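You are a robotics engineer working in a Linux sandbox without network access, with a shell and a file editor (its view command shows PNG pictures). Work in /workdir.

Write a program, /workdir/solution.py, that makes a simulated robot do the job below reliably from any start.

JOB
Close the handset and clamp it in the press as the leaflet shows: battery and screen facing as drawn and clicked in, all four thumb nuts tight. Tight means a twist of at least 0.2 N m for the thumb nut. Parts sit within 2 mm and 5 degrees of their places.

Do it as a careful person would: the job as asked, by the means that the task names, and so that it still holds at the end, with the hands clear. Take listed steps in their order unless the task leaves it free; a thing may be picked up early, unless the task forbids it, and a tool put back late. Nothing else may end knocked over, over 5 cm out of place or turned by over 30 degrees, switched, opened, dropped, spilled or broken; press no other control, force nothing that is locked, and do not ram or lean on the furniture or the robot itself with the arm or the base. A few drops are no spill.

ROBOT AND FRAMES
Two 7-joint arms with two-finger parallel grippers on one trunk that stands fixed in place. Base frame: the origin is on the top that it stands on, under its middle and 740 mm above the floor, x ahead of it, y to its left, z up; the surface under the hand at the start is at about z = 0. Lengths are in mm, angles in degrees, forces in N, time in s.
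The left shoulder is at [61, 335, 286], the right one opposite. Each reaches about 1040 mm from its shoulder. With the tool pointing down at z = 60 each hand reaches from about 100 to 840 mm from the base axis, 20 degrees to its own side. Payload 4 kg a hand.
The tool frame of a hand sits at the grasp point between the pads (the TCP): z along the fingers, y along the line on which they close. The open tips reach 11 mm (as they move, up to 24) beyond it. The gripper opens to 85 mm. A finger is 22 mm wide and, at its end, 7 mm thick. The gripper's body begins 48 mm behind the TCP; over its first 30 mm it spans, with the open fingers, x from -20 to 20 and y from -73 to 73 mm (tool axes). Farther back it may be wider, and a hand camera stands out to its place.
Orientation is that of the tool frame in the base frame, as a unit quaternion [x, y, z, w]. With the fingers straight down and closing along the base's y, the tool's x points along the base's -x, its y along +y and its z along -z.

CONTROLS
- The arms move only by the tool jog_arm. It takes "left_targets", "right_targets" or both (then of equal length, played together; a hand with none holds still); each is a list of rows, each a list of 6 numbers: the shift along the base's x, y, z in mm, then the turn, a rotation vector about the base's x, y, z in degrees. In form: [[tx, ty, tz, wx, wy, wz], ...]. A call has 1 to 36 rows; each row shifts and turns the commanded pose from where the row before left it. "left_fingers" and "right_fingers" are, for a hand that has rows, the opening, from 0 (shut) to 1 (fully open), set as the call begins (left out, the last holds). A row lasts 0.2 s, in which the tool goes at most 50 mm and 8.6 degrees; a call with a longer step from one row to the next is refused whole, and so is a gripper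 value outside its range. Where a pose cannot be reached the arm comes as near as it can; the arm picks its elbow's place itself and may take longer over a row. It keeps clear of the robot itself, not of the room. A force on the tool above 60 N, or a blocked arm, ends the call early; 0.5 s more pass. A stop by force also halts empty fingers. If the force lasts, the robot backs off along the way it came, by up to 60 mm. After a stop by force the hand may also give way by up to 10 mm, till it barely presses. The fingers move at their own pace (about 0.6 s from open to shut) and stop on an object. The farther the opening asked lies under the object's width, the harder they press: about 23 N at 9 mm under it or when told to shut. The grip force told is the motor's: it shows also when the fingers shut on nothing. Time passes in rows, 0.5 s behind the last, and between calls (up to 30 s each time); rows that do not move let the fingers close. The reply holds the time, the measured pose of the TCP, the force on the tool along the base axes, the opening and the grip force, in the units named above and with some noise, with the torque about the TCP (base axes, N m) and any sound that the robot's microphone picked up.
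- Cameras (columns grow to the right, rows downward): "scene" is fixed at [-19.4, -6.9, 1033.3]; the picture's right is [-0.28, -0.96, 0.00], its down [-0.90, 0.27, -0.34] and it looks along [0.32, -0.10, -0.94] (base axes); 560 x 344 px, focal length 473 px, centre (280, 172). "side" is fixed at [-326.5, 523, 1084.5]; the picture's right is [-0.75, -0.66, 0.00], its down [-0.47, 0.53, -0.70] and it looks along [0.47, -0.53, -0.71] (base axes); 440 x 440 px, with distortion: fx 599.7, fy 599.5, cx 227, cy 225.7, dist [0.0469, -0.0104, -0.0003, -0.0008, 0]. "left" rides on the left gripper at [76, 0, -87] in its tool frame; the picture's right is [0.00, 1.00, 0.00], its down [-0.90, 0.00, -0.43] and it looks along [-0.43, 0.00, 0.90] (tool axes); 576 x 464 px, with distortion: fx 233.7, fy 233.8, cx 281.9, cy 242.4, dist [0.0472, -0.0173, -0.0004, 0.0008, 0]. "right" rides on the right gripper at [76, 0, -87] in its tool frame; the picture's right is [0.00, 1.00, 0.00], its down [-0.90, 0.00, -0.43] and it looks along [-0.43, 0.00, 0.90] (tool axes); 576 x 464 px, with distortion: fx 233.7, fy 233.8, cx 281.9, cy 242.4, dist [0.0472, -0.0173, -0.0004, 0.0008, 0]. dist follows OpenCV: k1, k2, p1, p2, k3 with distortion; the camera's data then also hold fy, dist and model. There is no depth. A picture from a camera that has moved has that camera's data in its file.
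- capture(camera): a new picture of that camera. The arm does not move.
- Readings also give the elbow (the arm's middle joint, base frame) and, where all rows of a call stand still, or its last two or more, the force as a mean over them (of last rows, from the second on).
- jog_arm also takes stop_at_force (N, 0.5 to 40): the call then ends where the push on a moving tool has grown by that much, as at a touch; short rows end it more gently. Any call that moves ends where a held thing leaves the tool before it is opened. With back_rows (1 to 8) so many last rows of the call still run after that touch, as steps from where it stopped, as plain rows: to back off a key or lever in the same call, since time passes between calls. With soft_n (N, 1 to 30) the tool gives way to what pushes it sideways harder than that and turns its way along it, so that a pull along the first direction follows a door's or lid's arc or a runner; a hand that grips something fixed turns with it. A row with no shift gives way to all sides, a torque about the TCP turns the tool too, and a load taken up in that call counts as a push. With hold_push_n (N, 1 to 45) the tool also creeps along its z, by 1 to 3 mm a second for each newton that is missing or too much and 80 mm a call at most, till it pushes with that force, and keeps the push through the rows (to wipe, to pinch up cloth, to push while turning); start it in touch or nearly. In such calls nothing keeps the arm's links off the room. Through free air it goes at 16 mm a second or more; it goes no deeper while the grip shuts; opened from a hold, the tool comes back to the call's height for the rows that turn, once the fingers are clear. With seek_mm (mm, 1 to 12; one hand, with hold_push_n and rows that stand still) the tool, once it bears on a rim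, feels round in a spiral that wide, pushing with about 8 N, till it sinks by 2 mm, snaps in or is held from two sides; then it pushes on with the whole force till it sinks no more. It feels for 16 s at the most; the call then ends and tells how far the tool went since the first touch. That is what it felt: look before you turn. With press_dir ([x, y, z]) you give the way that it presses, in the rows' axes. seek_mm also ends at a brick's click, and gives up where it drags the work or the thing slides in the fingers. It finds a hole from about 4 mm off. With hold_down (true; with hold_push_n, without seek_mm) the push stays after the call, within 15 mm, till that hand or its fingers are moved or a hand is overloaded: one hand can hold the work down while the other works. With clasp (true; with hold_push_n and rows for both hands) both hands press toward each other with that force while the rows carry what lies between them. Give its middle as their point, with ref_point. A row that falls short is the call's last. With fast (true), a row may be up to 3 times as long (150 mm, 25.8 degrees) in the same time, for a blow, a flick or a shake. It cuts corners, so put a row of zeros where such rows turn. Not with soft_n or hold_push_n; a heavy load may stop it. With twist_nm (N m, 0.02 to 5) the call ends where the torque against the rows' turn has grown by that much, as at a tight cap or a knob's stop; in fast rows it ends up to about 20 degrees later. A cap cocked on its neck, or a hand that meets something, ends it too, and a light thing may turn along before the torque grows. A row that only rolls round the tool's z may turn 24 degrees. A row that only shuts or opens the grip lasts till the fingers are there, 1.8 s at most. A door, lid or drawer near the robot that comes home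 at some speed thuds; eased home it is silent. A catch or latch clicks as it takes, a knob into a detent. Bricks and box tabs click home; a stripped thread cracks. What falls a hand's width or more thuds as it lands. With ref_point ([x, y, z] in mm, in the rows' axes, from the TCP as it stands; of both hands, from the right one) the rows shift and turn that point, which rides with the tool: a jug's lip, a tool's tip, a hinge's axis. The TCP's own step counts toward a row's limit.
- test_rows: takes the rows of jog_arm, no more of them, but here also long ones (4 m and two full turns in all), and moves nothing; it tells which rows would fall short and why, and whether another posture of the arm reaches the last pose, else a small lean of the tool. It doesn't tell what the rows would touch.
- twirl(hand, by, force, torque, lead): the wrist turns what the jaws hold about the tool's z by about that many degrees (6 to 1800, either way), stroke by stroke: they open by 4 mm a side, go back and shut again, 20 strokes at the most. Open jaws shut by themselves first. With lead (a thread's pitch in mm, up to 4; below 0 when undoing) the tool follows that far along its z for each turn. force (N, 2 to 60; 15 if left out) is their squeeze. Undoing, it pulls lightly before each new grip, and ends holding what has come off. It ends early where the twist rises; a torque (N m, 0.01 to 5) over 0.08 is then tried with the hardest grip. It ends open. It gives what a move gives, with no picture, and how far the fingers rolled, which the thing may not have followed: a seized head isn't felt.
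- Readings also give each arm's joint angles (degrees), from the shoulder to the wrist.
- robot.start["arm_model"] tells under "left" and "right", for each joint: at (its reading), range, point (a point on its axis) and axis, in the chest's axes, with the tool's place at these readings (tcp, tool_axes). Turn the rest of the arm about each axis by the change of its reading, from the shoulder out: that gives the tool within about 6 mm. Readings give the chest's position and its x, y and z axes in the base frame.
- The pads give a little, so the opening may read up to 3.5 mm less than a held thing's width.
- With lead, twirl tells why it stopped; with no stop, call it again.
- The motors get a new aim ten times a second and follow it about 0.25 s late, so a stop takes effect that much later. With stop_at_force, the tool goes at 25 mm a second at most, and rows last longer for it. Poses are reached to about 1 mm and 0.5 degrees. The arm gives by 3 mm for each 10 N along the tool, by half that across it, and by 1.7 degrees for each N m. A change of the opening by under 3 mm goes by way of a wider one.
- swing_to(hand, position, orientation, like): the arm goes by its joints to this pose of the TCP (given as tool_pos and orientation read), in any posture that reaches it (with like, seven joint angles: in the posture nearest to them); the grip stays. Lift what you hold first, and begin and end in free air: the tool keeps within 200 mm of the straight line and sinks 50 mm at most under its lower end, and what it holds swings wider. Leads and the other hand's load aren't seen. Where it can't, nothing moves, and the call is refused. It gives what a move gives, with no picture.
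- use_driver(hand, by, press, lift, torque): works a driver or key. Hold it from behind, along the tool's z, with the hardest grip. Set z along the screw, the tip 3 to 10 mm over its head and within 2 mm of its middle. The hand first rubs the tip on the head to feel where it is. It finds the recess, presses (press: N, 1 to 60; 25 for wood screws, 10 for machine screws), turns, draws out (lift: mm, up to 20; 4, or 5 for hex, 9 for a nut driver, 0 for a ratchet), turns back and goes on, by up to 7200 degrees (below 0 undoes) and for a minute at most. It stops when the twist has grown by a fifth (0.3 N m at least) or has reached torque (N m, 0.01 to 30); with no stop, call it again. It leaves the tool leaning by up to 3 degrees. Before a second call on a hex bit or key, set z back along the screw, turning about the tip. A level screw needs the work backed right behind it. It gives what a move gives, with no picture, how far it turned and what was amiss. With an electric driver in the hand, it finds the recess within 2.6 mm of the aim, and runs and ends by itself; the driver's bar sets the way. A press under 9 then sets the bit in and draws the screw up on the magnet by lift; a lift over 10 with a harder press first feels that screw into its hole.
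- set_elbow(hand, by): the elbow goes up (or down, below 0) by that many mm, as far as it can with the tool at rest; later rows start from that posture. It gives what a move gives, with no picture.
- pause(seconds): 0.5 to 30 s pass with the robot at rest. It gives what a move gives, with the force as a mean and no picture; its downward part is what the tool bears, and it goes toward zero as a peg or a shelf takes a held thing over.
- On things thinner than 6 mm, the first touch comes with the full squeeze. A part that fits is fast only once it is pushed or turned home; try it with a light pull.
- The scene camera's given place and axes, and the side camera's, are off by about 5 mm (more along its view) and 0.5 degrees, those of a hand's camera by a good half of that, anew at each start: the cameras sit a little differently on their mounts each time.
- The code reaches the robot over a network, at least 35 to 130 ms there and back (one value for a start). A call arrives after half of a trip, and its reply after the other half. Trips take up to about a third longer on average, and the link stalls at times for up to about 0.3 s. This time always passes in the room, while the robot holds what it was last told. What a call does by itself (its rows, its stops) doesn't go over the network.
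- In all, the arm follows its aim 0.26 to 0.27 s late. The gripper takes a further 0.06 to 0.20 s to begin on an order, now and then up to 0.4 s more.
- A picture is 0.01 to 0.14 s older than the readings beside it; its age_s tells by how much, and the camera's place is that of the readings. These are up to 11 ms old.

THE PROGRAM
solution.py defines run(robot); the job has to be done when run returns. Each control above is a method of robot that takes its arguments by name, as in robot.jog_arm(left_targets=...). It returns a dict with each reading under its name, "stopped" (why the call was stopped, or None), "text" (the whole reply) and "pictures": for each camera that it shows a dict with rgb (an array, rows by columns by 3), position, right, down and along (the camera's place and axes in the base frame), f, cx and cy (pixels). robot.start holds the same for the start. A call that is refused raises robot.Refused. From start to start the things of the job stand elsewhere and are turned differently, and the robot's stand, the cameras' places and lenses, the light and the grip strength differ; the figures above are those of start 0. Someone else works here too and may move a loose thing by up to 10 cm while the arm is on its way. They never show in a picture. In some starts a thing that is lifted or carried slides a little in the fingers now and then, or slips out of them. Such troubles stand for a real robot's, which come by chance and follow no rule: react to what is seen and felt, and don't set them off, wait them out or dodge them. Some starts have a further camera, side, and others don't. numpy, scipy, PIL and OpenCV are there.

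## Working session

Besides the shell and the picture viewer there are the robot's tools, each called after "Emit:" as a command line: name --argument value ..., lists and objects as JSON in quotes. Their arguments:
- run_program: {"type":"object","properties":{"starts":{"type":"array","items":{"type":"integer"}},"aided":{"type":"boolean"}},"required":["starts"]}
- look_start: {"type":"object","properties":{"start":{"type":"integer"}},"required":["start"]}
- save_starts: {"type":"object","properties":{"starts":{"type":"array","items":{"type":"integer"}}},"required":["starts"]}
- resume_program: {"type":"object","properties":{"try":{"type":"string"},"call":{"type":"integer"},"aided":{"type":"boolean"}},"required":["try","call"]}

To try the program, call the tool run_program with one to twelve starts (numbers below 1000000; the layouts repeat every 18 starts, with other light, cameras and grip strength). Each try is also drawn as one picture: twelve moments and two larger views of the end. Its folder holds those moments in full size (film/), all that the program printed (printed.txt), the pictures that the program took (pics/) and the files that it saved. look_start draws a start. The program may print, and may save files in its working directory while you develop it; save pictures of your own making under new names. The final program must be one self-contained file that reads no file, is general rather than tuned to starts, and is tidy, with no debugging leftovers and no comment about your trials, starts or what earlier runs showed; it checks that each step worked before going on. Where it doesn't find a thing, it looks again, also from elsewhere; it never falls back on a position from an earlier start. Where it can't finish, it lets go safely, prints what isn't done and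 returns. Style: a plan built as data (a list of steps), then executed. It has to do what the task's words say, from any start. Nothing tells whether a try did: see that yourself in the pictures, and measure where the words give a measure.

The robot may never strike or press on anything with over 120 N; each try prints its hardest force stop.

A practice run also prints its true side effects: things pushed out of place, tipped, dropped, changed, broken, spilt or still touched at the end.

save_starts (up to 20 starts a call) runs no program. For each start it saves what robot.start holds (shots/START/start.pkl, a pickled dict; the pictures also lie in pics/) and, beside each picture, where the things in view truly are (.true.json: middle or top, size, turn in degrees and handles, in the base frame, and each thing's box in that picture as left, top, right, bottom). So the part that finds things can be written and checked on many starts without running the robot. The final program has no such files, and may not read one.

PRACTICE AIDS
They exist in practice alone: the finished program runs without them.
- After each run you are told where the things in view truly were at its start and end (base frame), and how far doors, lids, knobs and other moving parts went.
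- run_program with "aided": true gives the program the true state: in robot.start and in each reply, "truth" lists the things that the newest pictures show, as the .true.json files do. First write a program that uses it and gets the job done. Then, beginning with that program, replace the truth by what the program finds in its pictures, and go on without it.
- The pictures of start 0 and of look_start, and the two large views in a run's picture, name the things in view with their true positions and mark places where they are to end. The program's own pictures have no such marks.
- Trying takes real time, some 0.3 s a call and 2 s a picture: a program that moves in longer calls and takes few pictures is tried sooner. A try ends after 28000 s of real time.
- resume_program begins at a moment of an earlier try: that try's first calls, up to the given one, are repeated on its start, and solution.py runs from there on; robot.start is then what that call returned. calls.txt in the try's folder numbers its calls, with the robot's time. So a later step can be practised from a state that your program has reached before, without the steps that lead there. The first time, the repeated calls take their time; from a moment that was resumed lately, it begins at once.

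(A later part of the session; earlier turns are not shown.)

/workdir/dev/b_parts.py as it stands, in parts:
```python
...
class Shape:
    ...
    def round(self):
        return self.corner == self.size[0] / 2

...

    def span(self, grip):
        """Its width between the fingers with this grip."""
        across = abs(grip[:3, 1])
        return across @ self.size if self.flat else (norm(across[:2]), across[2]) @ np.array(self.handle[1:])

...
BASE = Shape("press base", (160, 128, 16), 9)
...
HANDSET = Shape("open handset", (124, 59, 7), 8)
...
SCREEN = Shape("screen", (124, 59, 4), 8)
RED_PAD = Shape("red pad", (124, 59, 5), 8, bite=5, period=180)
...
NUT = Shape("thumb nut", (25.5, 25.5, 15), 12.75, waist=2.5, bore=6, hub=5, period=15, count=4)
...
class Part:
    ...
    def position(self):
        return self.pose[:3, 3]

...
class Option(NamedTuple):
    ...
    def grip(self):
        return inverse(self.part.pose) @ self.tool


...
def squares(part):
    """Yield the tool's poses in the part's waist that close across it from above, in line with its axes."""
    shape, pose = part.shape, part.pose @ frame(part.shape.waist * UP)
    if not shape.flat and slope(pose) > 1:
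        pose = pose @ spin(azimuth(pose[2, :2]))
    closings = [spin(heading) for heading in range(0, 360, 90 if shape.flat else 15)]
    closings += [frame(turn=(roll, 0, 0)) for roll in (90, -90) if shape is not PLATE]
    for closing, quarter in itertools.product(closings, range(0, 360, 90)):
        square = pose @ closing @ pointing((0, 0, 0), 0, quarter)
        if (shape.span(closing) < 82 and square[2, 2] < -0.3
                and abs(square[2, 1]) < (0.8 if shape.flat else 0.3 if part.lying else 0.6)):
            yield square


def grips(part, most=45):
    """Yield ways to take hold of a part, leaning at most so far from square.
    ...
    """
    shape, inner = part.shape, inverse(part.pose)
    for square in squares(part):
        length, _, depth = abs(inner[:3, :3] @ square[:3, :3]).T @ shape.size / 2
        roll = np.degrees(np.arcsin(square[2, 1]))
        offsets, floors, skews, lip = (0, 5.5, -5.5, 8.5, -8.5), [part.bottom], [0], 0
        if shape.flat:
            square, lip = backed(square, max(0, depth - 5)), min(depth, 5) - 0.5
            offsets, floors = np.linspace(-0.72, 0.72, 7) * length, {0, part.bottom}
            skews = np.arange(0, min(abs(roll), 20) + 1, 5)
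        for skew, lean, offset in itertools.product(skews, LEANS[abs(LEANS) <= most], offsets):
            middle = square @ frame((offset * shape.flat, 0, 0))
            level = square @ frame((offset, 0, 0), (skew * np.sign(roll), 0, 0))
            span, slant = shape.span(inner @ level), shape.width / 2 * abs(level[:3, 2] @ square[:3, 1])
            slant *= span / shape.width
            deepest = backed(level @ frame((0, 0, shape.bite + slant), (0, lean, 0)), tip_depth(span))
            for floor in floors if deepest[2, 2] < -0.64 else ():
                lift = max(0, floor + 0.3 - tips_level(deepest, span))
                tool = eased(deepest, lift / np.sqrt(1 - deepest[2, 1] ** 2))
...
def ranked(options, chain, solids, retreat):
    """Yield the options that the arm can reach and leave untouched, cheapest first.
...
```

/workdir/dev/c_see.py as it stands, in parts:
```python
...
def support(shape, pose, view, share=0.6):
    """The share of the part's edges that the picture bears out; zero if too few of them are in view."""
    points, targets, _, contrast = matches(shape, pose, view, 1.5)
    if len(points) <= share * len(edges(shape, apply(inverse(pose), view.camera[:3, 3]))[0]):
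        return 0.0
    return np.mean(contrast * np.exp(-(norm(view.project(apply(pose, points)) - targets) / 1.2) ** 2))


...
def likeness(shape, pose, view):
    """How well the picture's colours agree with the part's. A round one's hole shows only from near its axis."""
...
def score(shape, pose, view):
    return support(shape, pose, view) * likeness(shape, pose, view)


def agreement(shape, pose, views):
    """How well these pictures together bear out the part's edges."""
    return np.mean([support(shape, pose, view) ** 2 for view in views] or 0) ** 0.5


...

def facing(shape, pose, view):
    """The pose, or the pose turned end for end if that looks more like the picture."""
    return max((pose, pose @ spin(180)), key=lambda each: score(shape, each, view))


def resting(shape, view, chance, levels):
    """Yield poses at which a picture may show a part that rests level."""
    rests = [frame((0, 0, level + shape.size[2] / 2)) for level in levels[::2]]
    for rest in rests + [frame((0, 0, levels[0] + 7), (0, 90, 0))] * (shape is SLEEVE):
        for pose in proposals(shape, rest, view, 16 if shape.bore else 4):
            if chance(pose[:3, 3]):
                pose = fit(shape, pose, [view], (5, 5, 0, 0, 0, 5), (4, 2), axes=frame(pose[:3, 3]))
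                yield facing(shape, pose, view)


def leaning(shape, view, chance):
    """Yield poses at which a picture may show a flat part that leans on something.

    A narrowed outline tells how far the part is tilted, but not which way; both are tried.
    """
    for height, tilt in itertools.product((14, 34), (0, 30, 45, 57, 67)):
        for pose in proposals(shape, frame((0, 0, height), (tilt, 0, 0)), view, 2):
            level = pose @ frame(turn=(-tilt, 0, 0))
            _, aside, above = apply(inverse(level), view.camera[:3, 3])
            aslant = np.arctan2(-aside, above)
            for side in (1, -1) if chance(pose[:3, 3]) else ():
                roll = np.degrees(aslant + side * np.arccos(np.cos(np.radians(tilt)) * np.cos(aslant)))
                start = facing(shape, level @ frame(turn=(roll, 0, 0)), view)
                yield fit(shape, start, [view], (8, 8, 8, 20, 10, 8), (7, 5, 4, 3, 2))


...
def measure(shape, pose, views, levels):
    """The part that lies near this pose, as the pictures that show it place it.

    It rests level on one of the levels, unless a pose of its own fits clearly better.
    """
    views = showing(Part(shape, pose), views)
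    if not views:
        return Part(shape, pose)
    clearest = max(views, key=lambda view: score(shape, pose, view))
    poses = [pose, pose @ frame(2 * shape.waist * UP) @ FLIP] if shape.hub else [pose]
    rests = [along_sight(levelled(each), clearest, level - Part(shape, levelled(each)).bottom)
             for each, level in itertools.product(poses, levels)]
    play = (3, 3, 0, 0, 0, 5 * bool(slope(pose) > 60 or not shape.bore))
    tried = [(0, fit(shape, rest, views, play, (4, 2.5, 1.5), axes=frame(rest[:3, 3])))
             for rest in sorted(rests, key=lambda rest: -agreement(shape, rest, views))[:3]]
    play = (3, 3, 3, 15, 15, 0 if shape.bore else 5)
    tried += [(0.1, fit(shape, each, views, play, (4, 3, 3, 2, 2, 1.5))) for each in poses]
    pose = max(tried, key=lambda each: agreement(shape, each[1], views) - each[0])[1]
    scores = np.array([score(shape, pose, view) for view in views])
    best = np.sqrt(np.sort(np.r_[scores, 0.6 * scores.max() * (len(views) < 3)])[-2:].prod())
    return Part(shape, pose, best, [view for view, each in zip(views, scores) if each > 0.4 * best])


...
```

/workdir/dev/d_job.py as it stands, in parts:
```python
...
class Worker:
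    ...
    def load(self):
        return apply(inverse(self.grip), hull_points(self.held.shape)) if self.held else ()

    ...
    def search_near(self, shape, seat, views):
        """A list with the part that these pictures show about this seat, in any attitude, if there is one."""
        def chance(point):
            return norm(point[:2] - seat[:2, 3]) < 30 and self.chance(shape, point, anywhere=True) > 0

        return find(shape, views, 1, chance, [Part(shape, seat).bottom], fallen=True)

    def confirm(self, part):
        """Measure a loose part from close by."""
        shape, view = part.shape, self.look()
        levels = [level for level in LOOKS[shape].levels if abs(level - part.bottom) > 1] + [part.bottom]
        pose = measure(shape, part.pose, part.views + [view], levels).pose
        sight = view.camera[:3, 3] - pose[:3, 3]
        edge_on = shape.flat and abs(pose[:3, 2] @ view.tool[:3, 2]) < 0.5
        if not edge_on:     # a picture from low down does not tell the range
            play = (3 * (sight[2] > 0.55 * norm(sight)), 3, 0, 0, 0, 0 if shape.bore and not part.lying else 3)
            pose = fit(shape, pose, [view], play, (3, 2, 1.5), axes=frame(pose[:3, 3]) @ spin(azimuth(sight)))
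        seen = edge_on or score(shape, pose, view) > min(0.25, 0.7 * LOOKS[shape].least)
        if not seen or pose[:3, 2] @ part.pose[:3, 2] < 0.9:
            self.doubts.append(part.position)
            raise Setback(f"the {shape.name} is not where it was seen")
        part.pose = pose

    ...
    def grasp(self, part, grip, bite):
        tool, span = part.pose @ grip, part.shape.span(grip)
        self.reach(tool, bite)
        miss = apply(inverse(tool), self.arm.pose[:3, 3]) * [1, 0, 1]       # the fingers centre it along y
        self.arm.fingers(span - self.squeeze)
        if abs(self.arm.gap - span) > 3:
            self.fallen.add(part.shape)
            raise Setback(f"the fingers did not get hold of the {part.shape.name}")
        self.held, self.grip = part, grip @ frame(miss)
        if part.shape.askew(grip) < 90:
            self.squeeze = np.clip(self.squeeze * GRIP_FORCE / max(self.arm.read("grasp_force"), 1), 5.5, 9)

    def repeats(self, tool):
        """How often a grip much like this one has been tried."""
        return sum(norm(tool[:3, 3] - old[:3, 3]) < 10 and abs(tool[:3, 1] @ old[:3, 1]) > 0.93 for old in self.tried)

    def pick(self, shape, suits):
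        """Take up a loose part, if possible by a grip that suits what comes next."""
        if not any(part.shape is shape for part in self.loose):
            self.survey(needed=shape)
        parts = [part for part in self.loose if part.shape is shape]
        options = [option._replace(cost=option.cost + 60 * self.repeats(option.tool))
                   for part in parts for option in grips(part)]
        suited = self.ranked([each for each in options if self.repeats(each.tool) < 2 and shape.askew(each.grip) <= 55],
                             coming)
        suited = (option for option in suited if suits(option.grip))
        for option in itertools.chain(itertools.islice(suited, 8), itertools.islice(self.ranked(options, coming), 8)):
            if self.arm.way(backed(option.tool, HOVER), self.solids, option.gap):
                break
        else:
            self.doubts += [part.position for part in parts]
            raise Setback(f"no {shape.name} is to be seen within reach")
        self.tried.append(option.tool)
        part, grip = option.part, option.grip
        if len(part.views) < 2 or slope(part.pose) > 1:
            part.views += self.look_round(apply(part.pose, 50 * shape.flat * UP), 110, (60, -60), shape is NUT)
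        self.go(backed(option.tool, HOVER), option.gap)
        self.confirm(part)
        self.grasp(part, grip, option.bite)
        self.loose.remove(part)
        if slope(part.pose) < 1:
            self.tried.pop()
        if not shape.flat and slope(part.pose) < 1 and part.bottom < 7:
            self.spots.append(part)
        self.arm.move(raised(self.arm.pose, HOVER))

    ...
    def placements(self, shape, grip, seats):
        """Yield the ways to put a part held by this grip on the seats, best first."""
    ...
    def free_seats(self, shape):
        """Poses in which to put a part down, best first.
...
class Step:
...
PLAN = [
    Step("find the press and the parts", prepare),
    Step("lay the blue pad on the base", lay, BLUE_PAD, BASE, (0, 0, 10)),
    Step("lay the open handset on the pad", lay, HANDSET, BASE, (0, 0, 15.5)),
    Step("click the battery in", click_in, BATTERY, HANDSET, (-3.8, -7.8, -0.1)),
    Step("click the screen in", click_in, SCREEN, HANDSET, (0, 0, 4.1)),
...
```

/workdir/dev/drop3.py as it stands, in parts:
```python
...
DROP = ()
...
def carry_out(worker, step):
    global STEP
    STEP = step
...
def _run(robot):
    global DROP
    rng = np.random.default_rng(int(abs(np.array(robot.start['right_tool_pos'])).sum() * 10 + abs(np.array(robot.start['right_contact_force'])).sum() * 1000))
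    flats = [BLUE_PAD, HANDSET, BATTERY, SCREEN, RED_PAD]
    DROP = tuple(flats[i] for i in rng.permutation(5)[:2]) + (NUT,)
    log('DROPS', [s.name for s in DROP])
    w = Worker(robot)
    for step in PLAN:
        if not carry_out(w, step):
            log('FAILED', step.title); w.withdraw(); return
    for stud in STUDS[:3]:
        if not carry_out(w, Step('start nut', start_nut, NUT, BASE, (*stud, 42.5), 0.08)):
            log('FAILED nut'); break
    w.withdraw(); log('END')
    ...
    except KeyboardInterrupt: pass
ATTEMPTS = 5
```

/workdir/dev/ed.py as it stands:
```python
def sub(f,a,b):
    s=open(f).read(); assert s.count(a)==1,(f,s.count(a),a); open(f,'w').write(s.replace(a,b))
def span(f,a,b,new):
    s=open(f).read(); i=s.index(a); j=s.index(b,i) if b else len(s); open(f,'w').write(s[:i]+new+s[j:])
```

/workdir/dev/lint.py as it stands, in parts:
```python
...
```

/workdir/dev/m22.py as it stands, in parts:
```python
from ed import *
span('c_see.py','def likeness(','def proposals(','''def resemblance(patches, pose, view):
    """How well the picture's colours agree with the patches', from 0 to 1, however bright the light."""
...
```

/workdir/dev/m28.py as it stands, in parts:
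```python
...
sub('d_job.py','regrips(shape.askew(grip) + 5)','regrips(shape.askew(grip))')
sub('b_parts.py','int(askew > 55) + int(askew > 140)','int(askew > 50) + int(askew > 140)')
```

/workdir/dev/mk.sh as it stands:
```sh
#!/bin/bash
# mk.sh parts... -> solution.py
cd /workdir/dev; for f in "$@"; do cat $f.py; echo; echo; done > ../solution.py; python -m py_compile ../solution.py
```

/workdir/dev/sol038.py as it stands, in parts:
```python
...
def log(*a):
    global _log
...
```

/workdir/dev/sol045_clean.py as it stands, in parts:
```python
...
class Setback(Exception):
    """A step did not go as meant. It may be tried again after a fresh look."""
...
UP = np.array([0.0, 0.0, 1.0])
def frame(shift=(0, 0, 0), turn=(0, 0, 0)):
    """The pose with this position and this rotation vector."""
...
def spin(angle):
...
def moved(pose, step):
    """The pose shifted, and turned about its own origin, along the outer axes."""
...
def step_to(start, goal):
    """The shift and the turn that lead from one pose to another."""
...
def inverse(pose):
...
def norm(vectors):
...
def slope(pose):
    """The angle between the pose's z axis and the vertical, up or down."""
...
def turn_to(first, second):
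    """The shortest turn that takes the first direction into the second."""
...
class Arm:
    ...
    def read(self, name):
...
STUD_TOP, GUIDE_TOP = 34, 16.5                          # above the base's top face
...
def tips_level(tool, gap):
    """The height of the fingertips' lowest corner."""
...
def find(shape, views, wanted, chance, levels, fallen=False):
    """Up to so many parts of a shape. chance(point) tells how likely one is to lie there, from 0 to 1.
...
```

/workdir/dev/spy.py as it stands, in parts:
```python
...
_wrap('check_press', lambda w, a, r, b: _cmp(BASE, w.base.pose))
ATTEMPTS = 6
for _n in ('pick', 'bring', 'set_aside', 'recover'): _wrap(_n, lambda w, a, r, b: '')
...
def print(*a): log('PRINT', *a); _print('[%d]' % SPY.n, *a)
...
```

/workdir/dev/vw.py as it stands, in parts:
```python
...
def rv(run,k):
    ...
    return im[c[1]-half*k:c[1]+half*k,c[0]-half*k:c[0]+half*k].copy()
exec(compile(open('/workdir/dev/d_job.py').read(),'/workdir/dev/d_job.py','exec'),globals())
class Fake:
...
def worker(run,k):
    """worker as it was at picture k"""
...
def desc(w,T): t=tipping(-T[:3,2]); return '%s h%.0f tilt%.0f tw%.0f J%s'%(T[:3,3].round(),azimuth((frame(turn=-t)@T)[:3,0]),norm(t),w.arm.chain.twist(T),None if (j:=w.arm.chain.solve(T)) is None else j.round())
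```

View /workdir/dev/a.png

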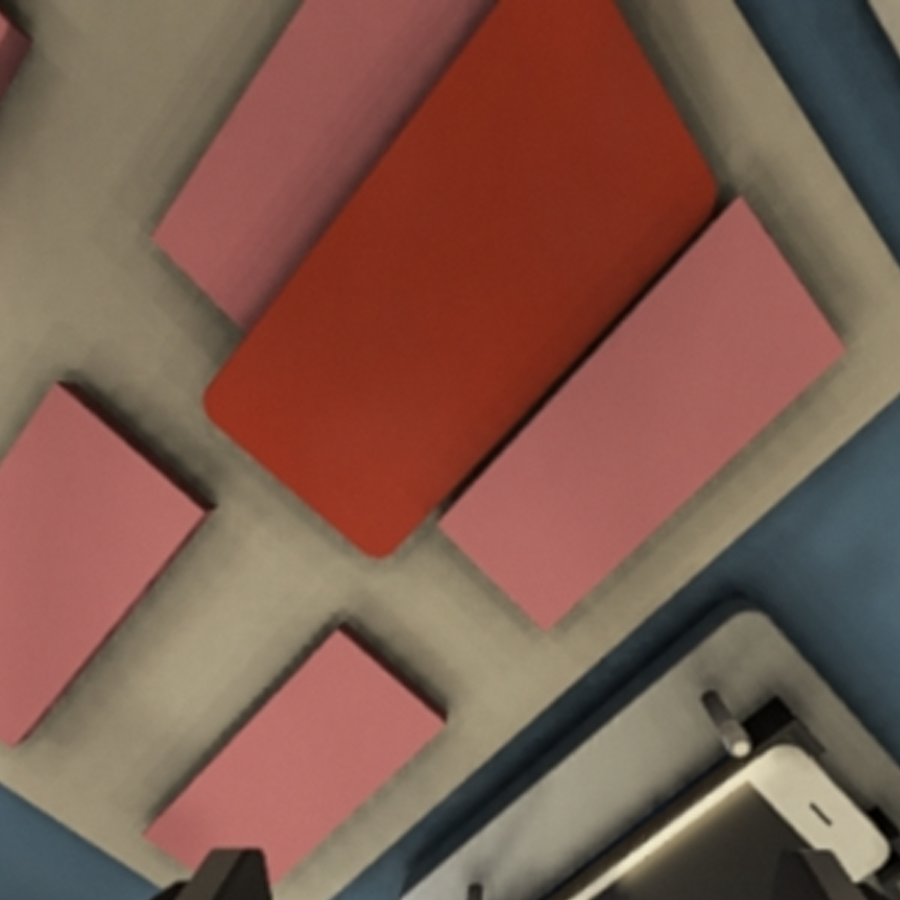

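```bash
cd /workdir/dev; for f in a_core b_parts c_see d_job; do cp $f.py $f.v45; done
cat > m29.py <<'E'
from ed import *
sub('c_see.py','''def facing(shape, pose, view):
    """The pose, or the pose turned end for end if that looks more like the picture."""
    return max((pose, pose @ spin(180)), key=lambda each: score(shape, each, view))
''','''def facing(shape, pose, views):
    """The pose, or the pose turned end for end if that looks more like the pictures."""
    ends = [pose, pose @ spin(180)] if shape.period == 360 and shape.flat else [pose]
    return max(ends, key=lambda end: sum(score(shape, end, view) for view in views))
''')
sub('c_see.py','yield facing(shape, pose, view)','yield facing(shape, pose, [view])')
sub('c_see.py','start = facing(shape, level @ frame(turn=(roll, 0, 0)), view)','start = facing(shape, level @ frame(turn=(roll, 0, 0)), [view])')
sub('c_see.py','''    pose = max(tried, key=lambda each: agreement(shape, each[1], views) - each[0])[1]
''','''    pose = facing(shape, max(tried, key=lambda each: agreement(shape, each[1], views) - each[0])[1], views)
''')
sub('d_job.py','if not seen or pose[:3, 2] @ part.pose[:3, 2] < 0.9:','if not seen or norm(step_to(part.pose, pose)[3:]) > 26:')
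sub('b_parts.py','''    def span(self, grip):
        """Its width between the fingers with this grip."""
        across = abs(grip[:3, 1])
''','''    def pinched(self, grip):
        """Whether this grip takes a flat part by its faces."""
        return self.flat and abs(grip[2, 1]) > 0.7

    def span(self, grip):
        """Its width between the fingers with this grip."""
        across = UP if self.pinched(grip) else abs(grip[:3, 1])
''')
sub('b_parts.py','''            offsets, floors = np.linspace(-0.72, 0.72, 7) * length, {0, part.bottom}
            skews = np.arange(0, min(abs(roll), 20) + 1, 5)
''','''            offsets, floors = np.linspace(-0.92, 0.92, 9) * length, {min(5, part.bottom), part.bottom}
            skews = np.arange(0, min(abs(roll), 20) + 1, 5)
''')
sub('d_job.py','''        if abs(self.arm.gap - span) > 3:
            self.fallen.add(part.shape)
            raise Setback(f"the fingers did not get hold of the {part.shape.name}")
        self.held, self.grip = part, grip @ frame(miss)
''','''        if not -3 < self.arm.gap - span < (8 if part.shape.pinched(grip) else 3):
            self.fallen.add(part.shape)
            raise Setback(f"the fingers did not get hold of the {part.shape.name}")
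        self.held, self.grip = part, grip @ frame(miss)
        if part.shape.pinched(grip):        # it swings square to the fingers
            self.grip = moved(grip, np.r_[0, 0, -grip[2, 3], turn_to(grip[:3, 1], np.sign(grip[2, 1]) * UP)])
''')
E
PYTHONPATH=. python m29.py; cat ds.py | head -20
cat > r3.py <<'E'
from vw import *
run='045_start75'; w=worker(run,73); seat=w.seated[(0,0,15.5)].pose@frame((0,0,4.1))
for ks in ([73,74,75],[77,78,79],[51,52,53]):
    V=[rv(run,k) for k in ks]
    for q in w.search_near(SCREEN,seat,V): print('  ',q.score,q.pose[:3].round(2).tolist(),[(round(support(SCREEN,q.pose,v),2),round(likeness(SCREEN,q.pose,v),2)) for v in V])
def at(c,yaw,tilt): return frame(c)@spin(yaw)@frame(turn=(tilt,0,0))
for run,k,sh,pose in [('045_start77',106,SCREEN,at((275.9,18,24),-3.5,-37)),('045_start80',42,HANDSET,at((367.9,17.9,24.7),5,-39)),('045_start82',47,HANDSET,at((388.6,7.4,29.9),0,-68.8)),('045_start78',76,RED_PAD,pickle.load(open('r78.pkl','rb')))]:
    w=worker(run,k); old=[p for p in w.loose if p.shape is sh]
    if old: pose=old[0].pose
    p=Part(sh,pose); w.loose=[q for q in w.loose if q.shape is not sh]+[p]; t=time.time()
    R=list(itertools.islice(w.ranked(grips(p),coming),4)); print(run,slope(pose).round(),'bottom %.1f'%p.bottom,'%.0fs'%(time.time()-t))
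    for o in R: print('   cost %.0f gap %.0f bite %.1f pinch %d'%(o.cost,o.gap,o.bite,sh.pinched(o.grip)),desc(w,o.tool)[:50])
    if R:
        g=R[0].grip
        if sh.pinched(g): g=moved(g, np.r_[0, 0, -g[2, 3], turn_to(g[:3, 1], np.sign(g[2, 1]) * UP)])
        w.loose.remove(p)
        for seat in w.free_seats(sh):
            o=next(w.placements(sh,g,[(0,seat)]),None)
            if o: print('     aside',o.part.position.round(),slope(o.part.pose).round(),desc(w,o.tool)[:50]); break
E
python r3.py
```

```text
import sys,pickle,glob,time,os; sys.path.insert(0,'/workdir/dev'); sys.path.insert(0,'/workdir')
import numpy as np, cv2
np.set_printoptions(precision=2, suppress=True, linewidth=220)
cv2.setNumThreads(1)
G={}
for f in ['a_core','b_parts','c_see','truth']:
    if os.path.exists(f'/workdir/dev/{f}.py'): exec(compile(open(f'/workdir/dev/{f}.py').read(),f'/workdir/dev/{f}.py','exec'),globals())
from data import pic
from mont import mont
RUNS={int(r.split('start')[1]):r for r in glob.glob('/workdir/runs/01[23]_start*')}
def tool_of(p):
    T=frame(p['read']['right_tool_pos']); T[:3,:3]=Rotation.from_quat(p['read']['right_orientation']).as_matrix(); return T
def files(s): return sorted(glob.glob(RUNS[s]+'/v*.pkl'))
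def truths(s): return true_parts(pickle.load(open(RUNS[s]+'/things.pkl','rb')))
def view(f,mount):
    p=pic(f); v=View(p,tool_of(p),p['read']['right_finger_gap'],mount); v.tag=p['tag']; v.truth=p['truth']; return v
def views(s,cal=True):
    m=Mount()
    if cal: m.error=pickle.load(open('/workdir/dev/cals.pkl','rb'))[s]
    return [view(f,m) for f in files(s)]
   0.9125477244641467 [[1.0, -0.01, 0.0, 345.2], [0.01, 1.0, 0.0, -104.6], [-0.0, -0.0, 1.0, 29.21]] [(np.float64(0.97), np.float64(0.95)), (np.float64(0.98), np.float64(0.88)), (np.float64(0.98), np.float64(0.92))]
   0.8810200398280114 [[1.0, -0.01, 0.0, 345.23], [0.01, 1.0, 0.0, -104.63], [-0.0, -0.0, 1.0, 29.28]] [(np.float64(0.89), np.float64(0.94)), (np.float64(0.98), np.float64(0.88)), (np.float64(0.98), np.float64(0.92))]
   0.49218461865635565 [[-1.0, 0.03, -0.0, 339.62], [-0.03, -1.0, -0.0, -91.65], [-0.0, 0.0, 1.0, 27.6]] [(np.float64(0.69), np.float64(0.74)), (np.float64(0.57), np.float64(0.73)), (np.float64(0.63), np.float64(0.75))]
045_start77 29.0 bottom 10.3 1s
   cost 138 gap 71 bite 6.3 pinch 0 [305.  26.  40.] h-3 tilt29 tw-67 J[ 63.  54.   0.
   cost 138 gap 71 bite 6.3 pinch 0 [305.  26.  40.] h177 tilt29 tw113 J[ 63.  54.   0
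   cost 126 gap 71 bite 6.1 pinch 0 [290.  26.  40.] h-3 tilt29 tw-68 J[ 65.  53.   0.
   cost 148 gap 71 bite 5.8 pinch 0 [304.  26.  40.] h-3 tilt29 tw-68 J[ 65.  53.   0.
     aside [227.  69.  16.] 0.0 [255.  70.  30.] h2 tilt0 tw-62 J[ 64.  41.   0. 1
045_start80 41.0 bottom -0.4 1s
   cost 189 gap 66 bite 4.0 pinch 0 [366.  29.  39.] h6 tilt41 tw-58 J[ 64.  63.   0. 
   cost 190 gap 66 bite 4.4 pinch 0 [367.  29.  39.] h5 tilt41 tw-58 J[ 63.  64.   0. 
   cost 189 gap 66 bite 4.0 pinch 0 [366.  29.  39.] h-174 tilt41 tw122 J[ 64.  63.   
   cost 190 gap 66 bite 4.4 pinch 0 [367.  29.  39.] h-175 tilt41 tw122 J[ 63.  64.   
     aside [253.  92.  18.] 0.0 [254.  92.  36.] h-3 tilt0 tw-69 J[ 65.  42.   0. 
045_start82 69.0 bottom 1.1 6s
   cost 250 gap 19 bite 10.5 pinch 1 [374.  -6.  70.] h0 tilt16 tw-37 J[ 37.  34.   0. 
   cost 250 gap 19 bite 10.5 pinch 1 [375.  -6.  70.] h1 tilt16 tw-36 J[ 36.  35.   0. 
   cost 250 gap 19 bite 10.5 pinch 1 [373.  -6.  70.] h-0 tilt16 tw-39 J[ 39.  33.   0.
   cost 264 gap 19 bite 10.5 pinch 1 [417.  -6.  70.] h0 tilt16 tw-34 J[ 34.  36.   0. 
     aside [427.  58.  37.] 45.0 [413.  28.  67.] h0 tilt45 tw-21 J[ 21.  44.   0. 
045_start78 13.0 bottom 4.4 0s
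   cost 133 gap 71 bite 3.5 pinch 0 [309.  65.  32.] h-1 tilt13 tw-53 J[ 52.  39.   0.
   cost 133 gap 71 bite 3.5 pinch 0 [309.  65.  32.] h179 tilt13 tw127 J[ 52.  39.   0
   cost 141 gap 71 bite 3.2 pinch 0 [308.  65.  32.] h-1 tilt13 tw-55 J[ 54.  39.   0.
   cost 141 gap 71 bite 3.2 pinch 0 [308.  65.  32.] h179 tilt13 tw125 J[ 54.  39.   0
     aside [230.  15.  16.] 0.0 [287.  15.  34.] h-180 tilt0 tw123 J[ 56.  38.   0
```

```bash
cd /workdir/dev; cat > r4.py <<'E'
from vw import *
run='045_start75'; ks=[k for k in range(54,72) if rv(run,k).tag.startswith('survey')]; w=worker(run,ks[0]); w.loose=[]; V=[rv(run,k) for k in ks[:11]]
for p in find(SCREEN,V,1,functools.partial(w.chance,SCREEN,anywhere=True),(0,5,14,w.deck,w.deck+GUIDE_TOP,w.stack),True): print(p.score,p.pose[:3].round(2).tolist())
for run,k,sh,pose in [('045_start77',127,SCREEN,None),('045_start80',42,HANDSET,None),('045_start80',78,HANDSET,None),('045_start80',96,HANDSET,None)]:
    w=worker(run,k); pose=[p for p in w.loose if p.shape is sh][0].pose
    p=Part(sh,pose); w.loose=[q for q in w.loose if q.shape is not sh]+[p]; t=time.time()
    GG=list(grips(p)); print(run,slope(pose).round(),'bottom %.1f'%p.bottom,len(GG))
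    for name,G_ in (('width',[g for g in GG if not sh.pinched(g.grip)]),('pinch',[g for g in GG if sh.pinched(g.grip)])):
        R=list(itertools.islice(w.ranked(G_,coming),2))
        for o in R: print('   %s cost %.0f gap %.0f bite %.1f tips %.1f'%(name,o.cost,o.gap,o.bite,tips_level(o.tool,o.gap)),desc(w,o.tool)[:50],'%.0fs'%(time.time()-t))
    if R:
        g=R[0].grip
        if sh.pinched(g): g=moved(g, np.r_[0, 0, -g[2, 3], turn_to(g[:3, 1], np.sign(g[2, 1]) * UP)])
        w.loose.remove(p)
        for seat in w.free_seats(sh):
            o=next(w.placements(sh,g,[(0,seat)]),None)
            if o: print('     aside',o.part.position.round(),slope(o.part.pose).round(),desc(w,o.tool)[:50]); break
E
python r4.py
```

```text
0.8725974244519792 [[1.0, -0.03, 0.02, 339.3], [0.03, 0.99, -0.17, -91.49], [-0.01, 0.17, 0.99, 33.15]]
045_start77 36.0 bottom 4.9 56
   width cost 364 gap 69 bite 1.7 tips 6.4 [304.  19.  34.] h-3 tilt16 tw-63 J[ 60.  46.   0. 0s
   width cost 364 gap 69 bite 1.7 tips 6.4 [304.  19.  34.] h177 tilt16 tw117 J[ 60.  46.   0 0s
045_start80 41.0 bottom -0.4 4036
   width cost 189 gap 66 bite 4.0 tips -1.1 [366.  29.  39.] h6 tilt41 tw-58 J[ 64.  63.   0.  1s
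   width cost 190 gap 66 bite 4.4 tips -1.1 [367.  29.  39.] h5 tilt41 tw-58 J[ 63.  64.   0.  1s
   pinch cost 328 gap 19 bite 10.5 tips 24.4 [370. -13.  54.] h9 tilt44 tw-8 J[ 17.  44.   0. 1 3s
   pinch cost 328 gap 19 bite 10.5 tips 24.7 [371. -13.  54.] h10 tilt44 tw-7 J[ 17.  45.   0.  3s
     aside [400.  76.  37.] 45.0 [398.  46.  67.] h-3 tilt45 tw-29 J[  26.   43.   
045_start80 39.0 bottom -0.2 3788
   width cost 182 gap 66 bite 4.8 tips -0.7 [366.  29.  38.] h6 tilt39 tw-58 J[ 63.  63.   0.  1s
   width cost 182 gap 66 bite 4.8 tips -0.7 [366.  29.  38.] h-174 tilt39 tw122 J[ 63.  63.    1s
   pinch cost 333 gap 19 bite 10.5 tips 23.4 [370. -14.  53.] h9 tilt46 tw-7 J[ 16.  46.   0. 1 3s
   pinch cost 333 gap 19 bite 10.5 tips 23.8 [371. -14.  53.] h10 tilt46 tw-5 J[ 16.  46.   0.  3s
     aside [400.  76.  37.] 45.0 [398.  46.  67.] h-3 tilt45 tw-29 J[  26.   43.   
045_start80 35.0 bottom -0.1 2020
   width cost 187 gap 66 bite 4.5 tips -0.4 [353.  27.  37.] h5 tilt35 tw-58 J[ 63.  60.   0.  1s
   width cost 190 gap 66 bite 4.7 tips -0.4 [354.  27.  37.] h5 tilt35 tw-58 J[ 62.  60.   0.  1s
```

```bash
cd /workdir/dev; cat > m30.py <<'E'
from ed import *
sub('b_parts.py','(0.8 if shape.flat else 0.3','(0.87 if shape.flat else 0.3')
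sub('d_job.py','''        return sum(norm(tool[:3, 3] - old[:3, 3]) < 10 and abs(tool[:3, 1] @ old[:3, 1]) > 0.93 for old in self.tried)
''','''        changes = [inverse(old) @ tool for old in self.tried]
        return sum(abs(change[1, 1]) > 0.93 and norm(change[:3, 3] / (100, 10, 10)) < 1 for change in changes)
''')
sub('d_job.py','option.cost + 60 * self.repeats','option.cost + 90 * self.repeats')
E
PYTHONPATH=. python m30.py; python r4.py
python - <<'E'
s=open('/workdir/dev/drop3.py').read()
s=s.replace("    log('DROPS'","    key = tuple(np.round(robot.start['right_tool_pos'], 1))\n    if key not in KEYS: DROP = (NUT,)\n    log('DROPS'")
s=s.replace("        if not carry_out(w, Step('start nut', start_nut, NUT, BASE, (*stud, 42.5), 0.08)):","        PLAN.append(Step('start nut', start_nut, NUT, BASE, (*stud, 42.5), 0.08))\n        if not carry_out(w, PLAN[-1]):")
s=s.replace("62 * 60","56 * 60").replace("ATTEMPTS = 5","ATTEMPTS = 6")
import pickle,numpy as np
K=[tuple(float(x) for x in np.round(pickle.load(open(f'/workdir/runs/045_start{k}/start.pkl','rb'))['right_tool_pos'],1)) for k in (75,77,78,80,82)]
s+=f'KEYS = {K}\n'
open('/workdir/dev/drop4.py','w').write(s); print(K)
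E
(time python p11.py) 2>&1 | tail -30
```

```text
0.8725974244519792 [[1.0, -0.03, 0.02, 339.3], [0.03, 0.99, -0.17, -91.49], [-0.01, 0.17, 0.99, 33.15]]
045_start77 36.0 bottom 4.9 1748
   width cost 364 gap 69 bite 1.7 tips 6.4 [304.  19.  34.] h-3 tilt16 tw-63 J[ 60.  46.   0. 1s
   width cost 364 gap 69 bite 1.7 tips 6.4 [304.  19.  34.] h177 tilt16 tw117 J[ 60.  46.   0 1s
   pinch cost 386 gap 16 bite 10.5 tips 23.2 [318. -17.  51.] h-1 tilt49 tw-18 J[  17.   49.    6s
   pinch cost 386 gap 16 bite 10.5 tips 23.2 [318. -17.  51.] h179 tilt49 tw162 J[  17.   49.   6s
     aside [227.  62.  33.] 35.0 [272.  28.  57.] h3 tilt55 tw-21 J[  24.   53.    
045_start80 41.0 bottom -0.4 4036
   width cost 189 gap 66 bite 4.0 tips -1.1 [366.  29.  39.] h6 tilt41 tw-58 J[ 64.  63.   0.  1s
   width cost 190 gap 66 bite 4.4 tips -1.1 [367.  29.  39.] h5 tilt41 tw-58 J[ 63.  64.   0.  1s
   pinch cost 328 gap 19 bite 10.5 tips 24.4 [370. -13.  54.] h9 tilt44 tw-8 J[ 17.  44.   0. 1 3s
   pinch cost 328 gap 19 bite 10.5 tips 24.7 [371. -13.  54.] h10 tilt44 tw-7 J[ 17.  45.   0.  3s
     aside [400.  76.  37.] 45.0 [398.  46.  67.] h-3 tilt45 tw-29 J[  26.   43.   
045_start80 39.0 bottom -0.2 3788
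   width cost 182 gap 66 bite 4.8 tips -0.7 [366.  29.  38.] h6 tilt39 tw-58 J[ 63.  63.   0.  1s
   width cost 182 gap 66 bite 4.8 tips -0.7 [366.  29.  38.] h-174 tilt39 tw122 J[ 63.  63.    1s
   pinch cost 333 gap 19 bite 10.5 tips 23.4 [370. -14.  53.] h9 tilt46 tw-7 J[ 16.  46.   0. 1 3s
   pinch cost 333 gap 19 bite 10.5 tips 23.8 [371. -14.  53.] h10 tilt46 tw-5 J[ 16.  46.   0.  3s
     aside [400.  76.  37.] 45.0 [398.  46.  67.] h-3 tilt45 tw-29 J[  26.   43.   
045_start80 35.0 bottom -0.1 3676
   width cost 187 gap 66 bite 4.5 tips -0.4 [353.  27.  37.] h5 tilt35 tw-58 J[ 63.  60.   0.  1s
   width cost 190 gap 66 bite 4.7 tips -0.4 [354.  27.  37.] h5 tilt35 tw-58 J[ 62.  60.   0.  1s
   pinch cost 344 gap 19 bite 10.5 tips 20.7 [372. -14.  49.] h10 tilt50 tw-3 J[ 13.  49.   0.  3s
   pinch cost 344 gap 19 bite 10.5 tips 20.4 [371. -14.  49.] h9 tilt50 tw-5 J[ 13.  49.   0. 1 3s
     aside [253.  85.  37.] 45.0 [252.  56.  67.] h-2 tilt45 tw-43 J[  41.   42.   
[(413.9, -200.2, 346.0), (499.9, -213.7, 301.8), (396.7, -371.3, 325.0), (468.0, -276.5, 306.4), (508.9, -190.6, 248.8)]
blue pad 18 survey [-0.12  0.33 -0.   -0.05] [0.39 0.53 0.   0.25] hover [-0.15 -0.02  0.   -0.04] [0.46 0.51 0.   0.24] minscore [0.88 0.91 0.91] [0.87 0.87 0.89 0.89]
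open handset 18 survey [ 0.02 -0.01  0.   -0.01] [0.36 0.42 0.   0.3 ] hover [-0.13  0.14  0.   -0.02] [0.44 0.45 0.   0.24] minscore [0.59 0.61 0.63] [0.74 0.83 0.83 0.83]
    ODD 2 battery [353.37 181.11  14.13] [ 0.37  1.11 -1.87] score 0.74 n2 tilt 0/3/0 hover 0.70
    ODD 5 battery [291.91 239.43   7.  ] [-3.09  3.43 -9.  ] score 0.65 n1 tilt 0/0/0 hover 0.72
    ODD 8 battery [335.31 256.12   7.  ] [-0.69  4.12 -9.  ] score 0.64 n1 tilt 0/0/0 hover 0.74
    ODD 9 battery [270.15 239.09   2.  ] [ -4.85   4.09 -14.  ] score 0.57 n1 tilt 0/0/0 hover 0.70
    ODD 10 battery [352.11 233.71   7.  ] [-0.89  3.71 -9.  ] score 0.62 n1 tilt 0/0/0 hover 0.70
    ODD 12 battery [313.64 246.57   7.  ] [-1.36  3.57 -9.  ] score 0.64 n1 tilt 0/0/0 hover 0.69
    ODD 13 battery [300.25 232.95   7.  ] [-2.75  2.95 -9.  ] score 0.61 n1 tilt 0/0/0 hover 0.70
    ODD 17 battery [337.33 200.93   7.  ] [-0.67  2.93 -9.  ] score 0.51 n1 tilt 0/0/0 hover 0.62
battery 10 survey [ 0.48  0.24 -0.    0.14] [0.57 0.62 0.   0.36] hover [ 0.23 -0.13  0.    0.05] [0.36 0.56 0.   0.31] minscore [0.69 0.72 0.73] [0.66 0.68 0.69 0.69]
screen 18 survey [-0.03  0.23 -0.   -0.09] [0.46 0.5  0.   0.24] hover [-0.06 -0.05  0.   -0.03] [0.54 0.48 0.   0.25] minscore [0.77 0.77 0.79] [0.81 0.82 0.83 0.84]
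    ODD 2 red pad [427.03 105.19  15.74] [ 0.03  0.19 -0.76] score 0.97 n2 tilt 0/2/0 hover 0.87
red pad 17 survey [ 0.11  0.24  0.   -0.05] [0.55 0.43 0.   0.24] hover [-0.28  0.08  0.   -0.02] [0.54 0.4  0.   0.25] minscore [0.75 0.75 0.75] [0.85 0.88 0.89 0.9 ]
clear plate 18 survey [ 0.33 -0.    0.    0.01] [0.35 0.48 0.   0.24] hover [0.26 0.22 0.   0.02] [0.65 0.29 0.   0.23] minscore [0.5  0.62 0.68] [0.61 0.62 0.68 0.68]
    ODD 1 thumb nut [ 364.76 -466.01    7.5 ] [ 0.76 -1.01 -0.5 ] score 0.47 n3 tilt 4/0/0 hover 0.54
    ODD 3 thumb nut [ 264.93 -413.53   10.28] [-0.07  0.47  0.28] score 0.81 n5 tilt 37/35/36 hover 0.88
    ODD 11 thumb nut [ 202.58 -411.64   10.45] [0.58 0.36 0.45] score 0.57 n5 tilt 26/23/24 hover 0.89
    ODD 12 thumb nut [  79.82 -247.34   12.5 ] [2.82 2.66 5.  ] score 0.39 n2 tilt 0/0/0 hover 0.19
    ODD 17 thumb nut [ 196.25 -187.9     9.2 ] [-0.75  0.1  -0.8 ] score 0.72 n8 tilt 24/23/22 hover 0.78
thumb nut 67 survey [-0.12 -0.08  0.    0.  ] [0.62 0.49 0.   0.  ] hover [-0.03  0.03  0.    0.  ] [0.48 0.48 0.   0.  ] minscore [0.31 0.31 0.34] [0.01 0.48 0.54 0.57]
    ODD 0 sleeve [ 192.83 -283.03    7.2 ] [-1.17 -0.03  0.2 ] score 0.49 n5 tilt 90/90/90 hover 0.45
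    ODD 7 sleeve [ 391.95 -685.87    9.5 ] [-0.05 -2.87 -5.  ] score 0.55 n1 tilt 0/0/0 hover 0.74
    ODD 9 sleeve [ 431.9  -138.56   15.83] [-0.1  -0.56  1.33] score 0.87 n3 tilt 0/1/1 hover 0.79
    ODD 12 sleeve [ 298.1 -367.9    7.2] [0.1 0.1 0.2] score 0.52 n5 tilt 90/90/90 hover 0.08
sleeve 67 survey [-0.38 -0.12  0.    0.  ] [0.66 0.5  0.   0.  ] hover [-0.39 -0.05  0.02  0.  ] [0.52 0.55 0.15 0.  ] minscore [0.37 0.44 0.51] [0.02 0.59 0.62 0.63]

real	5m30.369s
user	8m49.072s
sys	0m4.039s
```

```bash
cd /workdir/dev; ./mk.sh a_core b_parts c_see d_job; python lint.py; ./mk.sh a_core b_parts c_see d_job dbg truth spy drop4; tail -32 ../solution.py
```

```text
once: ['run']
unused in prepare {'step'}
1660 lines blank runs 0
_print = lambda *a: None

def _run(robot):
    global DROP
    rng = np.random.default_rng(int(abs(np.array(robot.start['right_tool_pos'])).sum() * 10 + abs(np.array(robot.start['right_contact_force'])).sum() * 1000))
    flats = [BLUE_PAD, HANDSET, BATTERY, SCREEN, RED_PAD]
    DROP = tuple(flats[i] for i in rng.permutation(5)[:2]) + (NUT,)
    key = tuple(np.round(robot.start['right_tool_pos'], 1))
    if key not in KEYS: DROP = (NUT,)
    log('DROPS', [s.name for s in DROP])
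    w = Worker(robot)
    for step in PLAN:
        if not carry_out(w, step):
            log('FAILED', step.title); w.withdraw(); return
    for stud in STUDS[:3]:
        PLAN.append(Step('start nut', start_nut, NUT, BASE, (*stud, 42.5), 0.08))
        if not carry_out(w, PLAN[-1]):
            log('FAILED nut'); break
    w.withdraw(); log('END')
_get = Spy.__getattr__
def _limited(s, name):
    if time.time() - s.t0 > 56 * 60: log('TIME UP'); raise KeyboardInterrupt
    return _get(s, name)
Spy.__getattr__ = _limited
_run3 = run
def run(robot):
    try: _run3(robot)
    except KeyboardInterrupt: pass
ATTEMPTS = 6
KEYS = [(413.9, -200.2, 346.0), (499.9, -213.7, 301.8), (396.7, -371.3, 325.0), (468.0, -276.5, 306.4), (508.9, -190.6, 248.8)]
```

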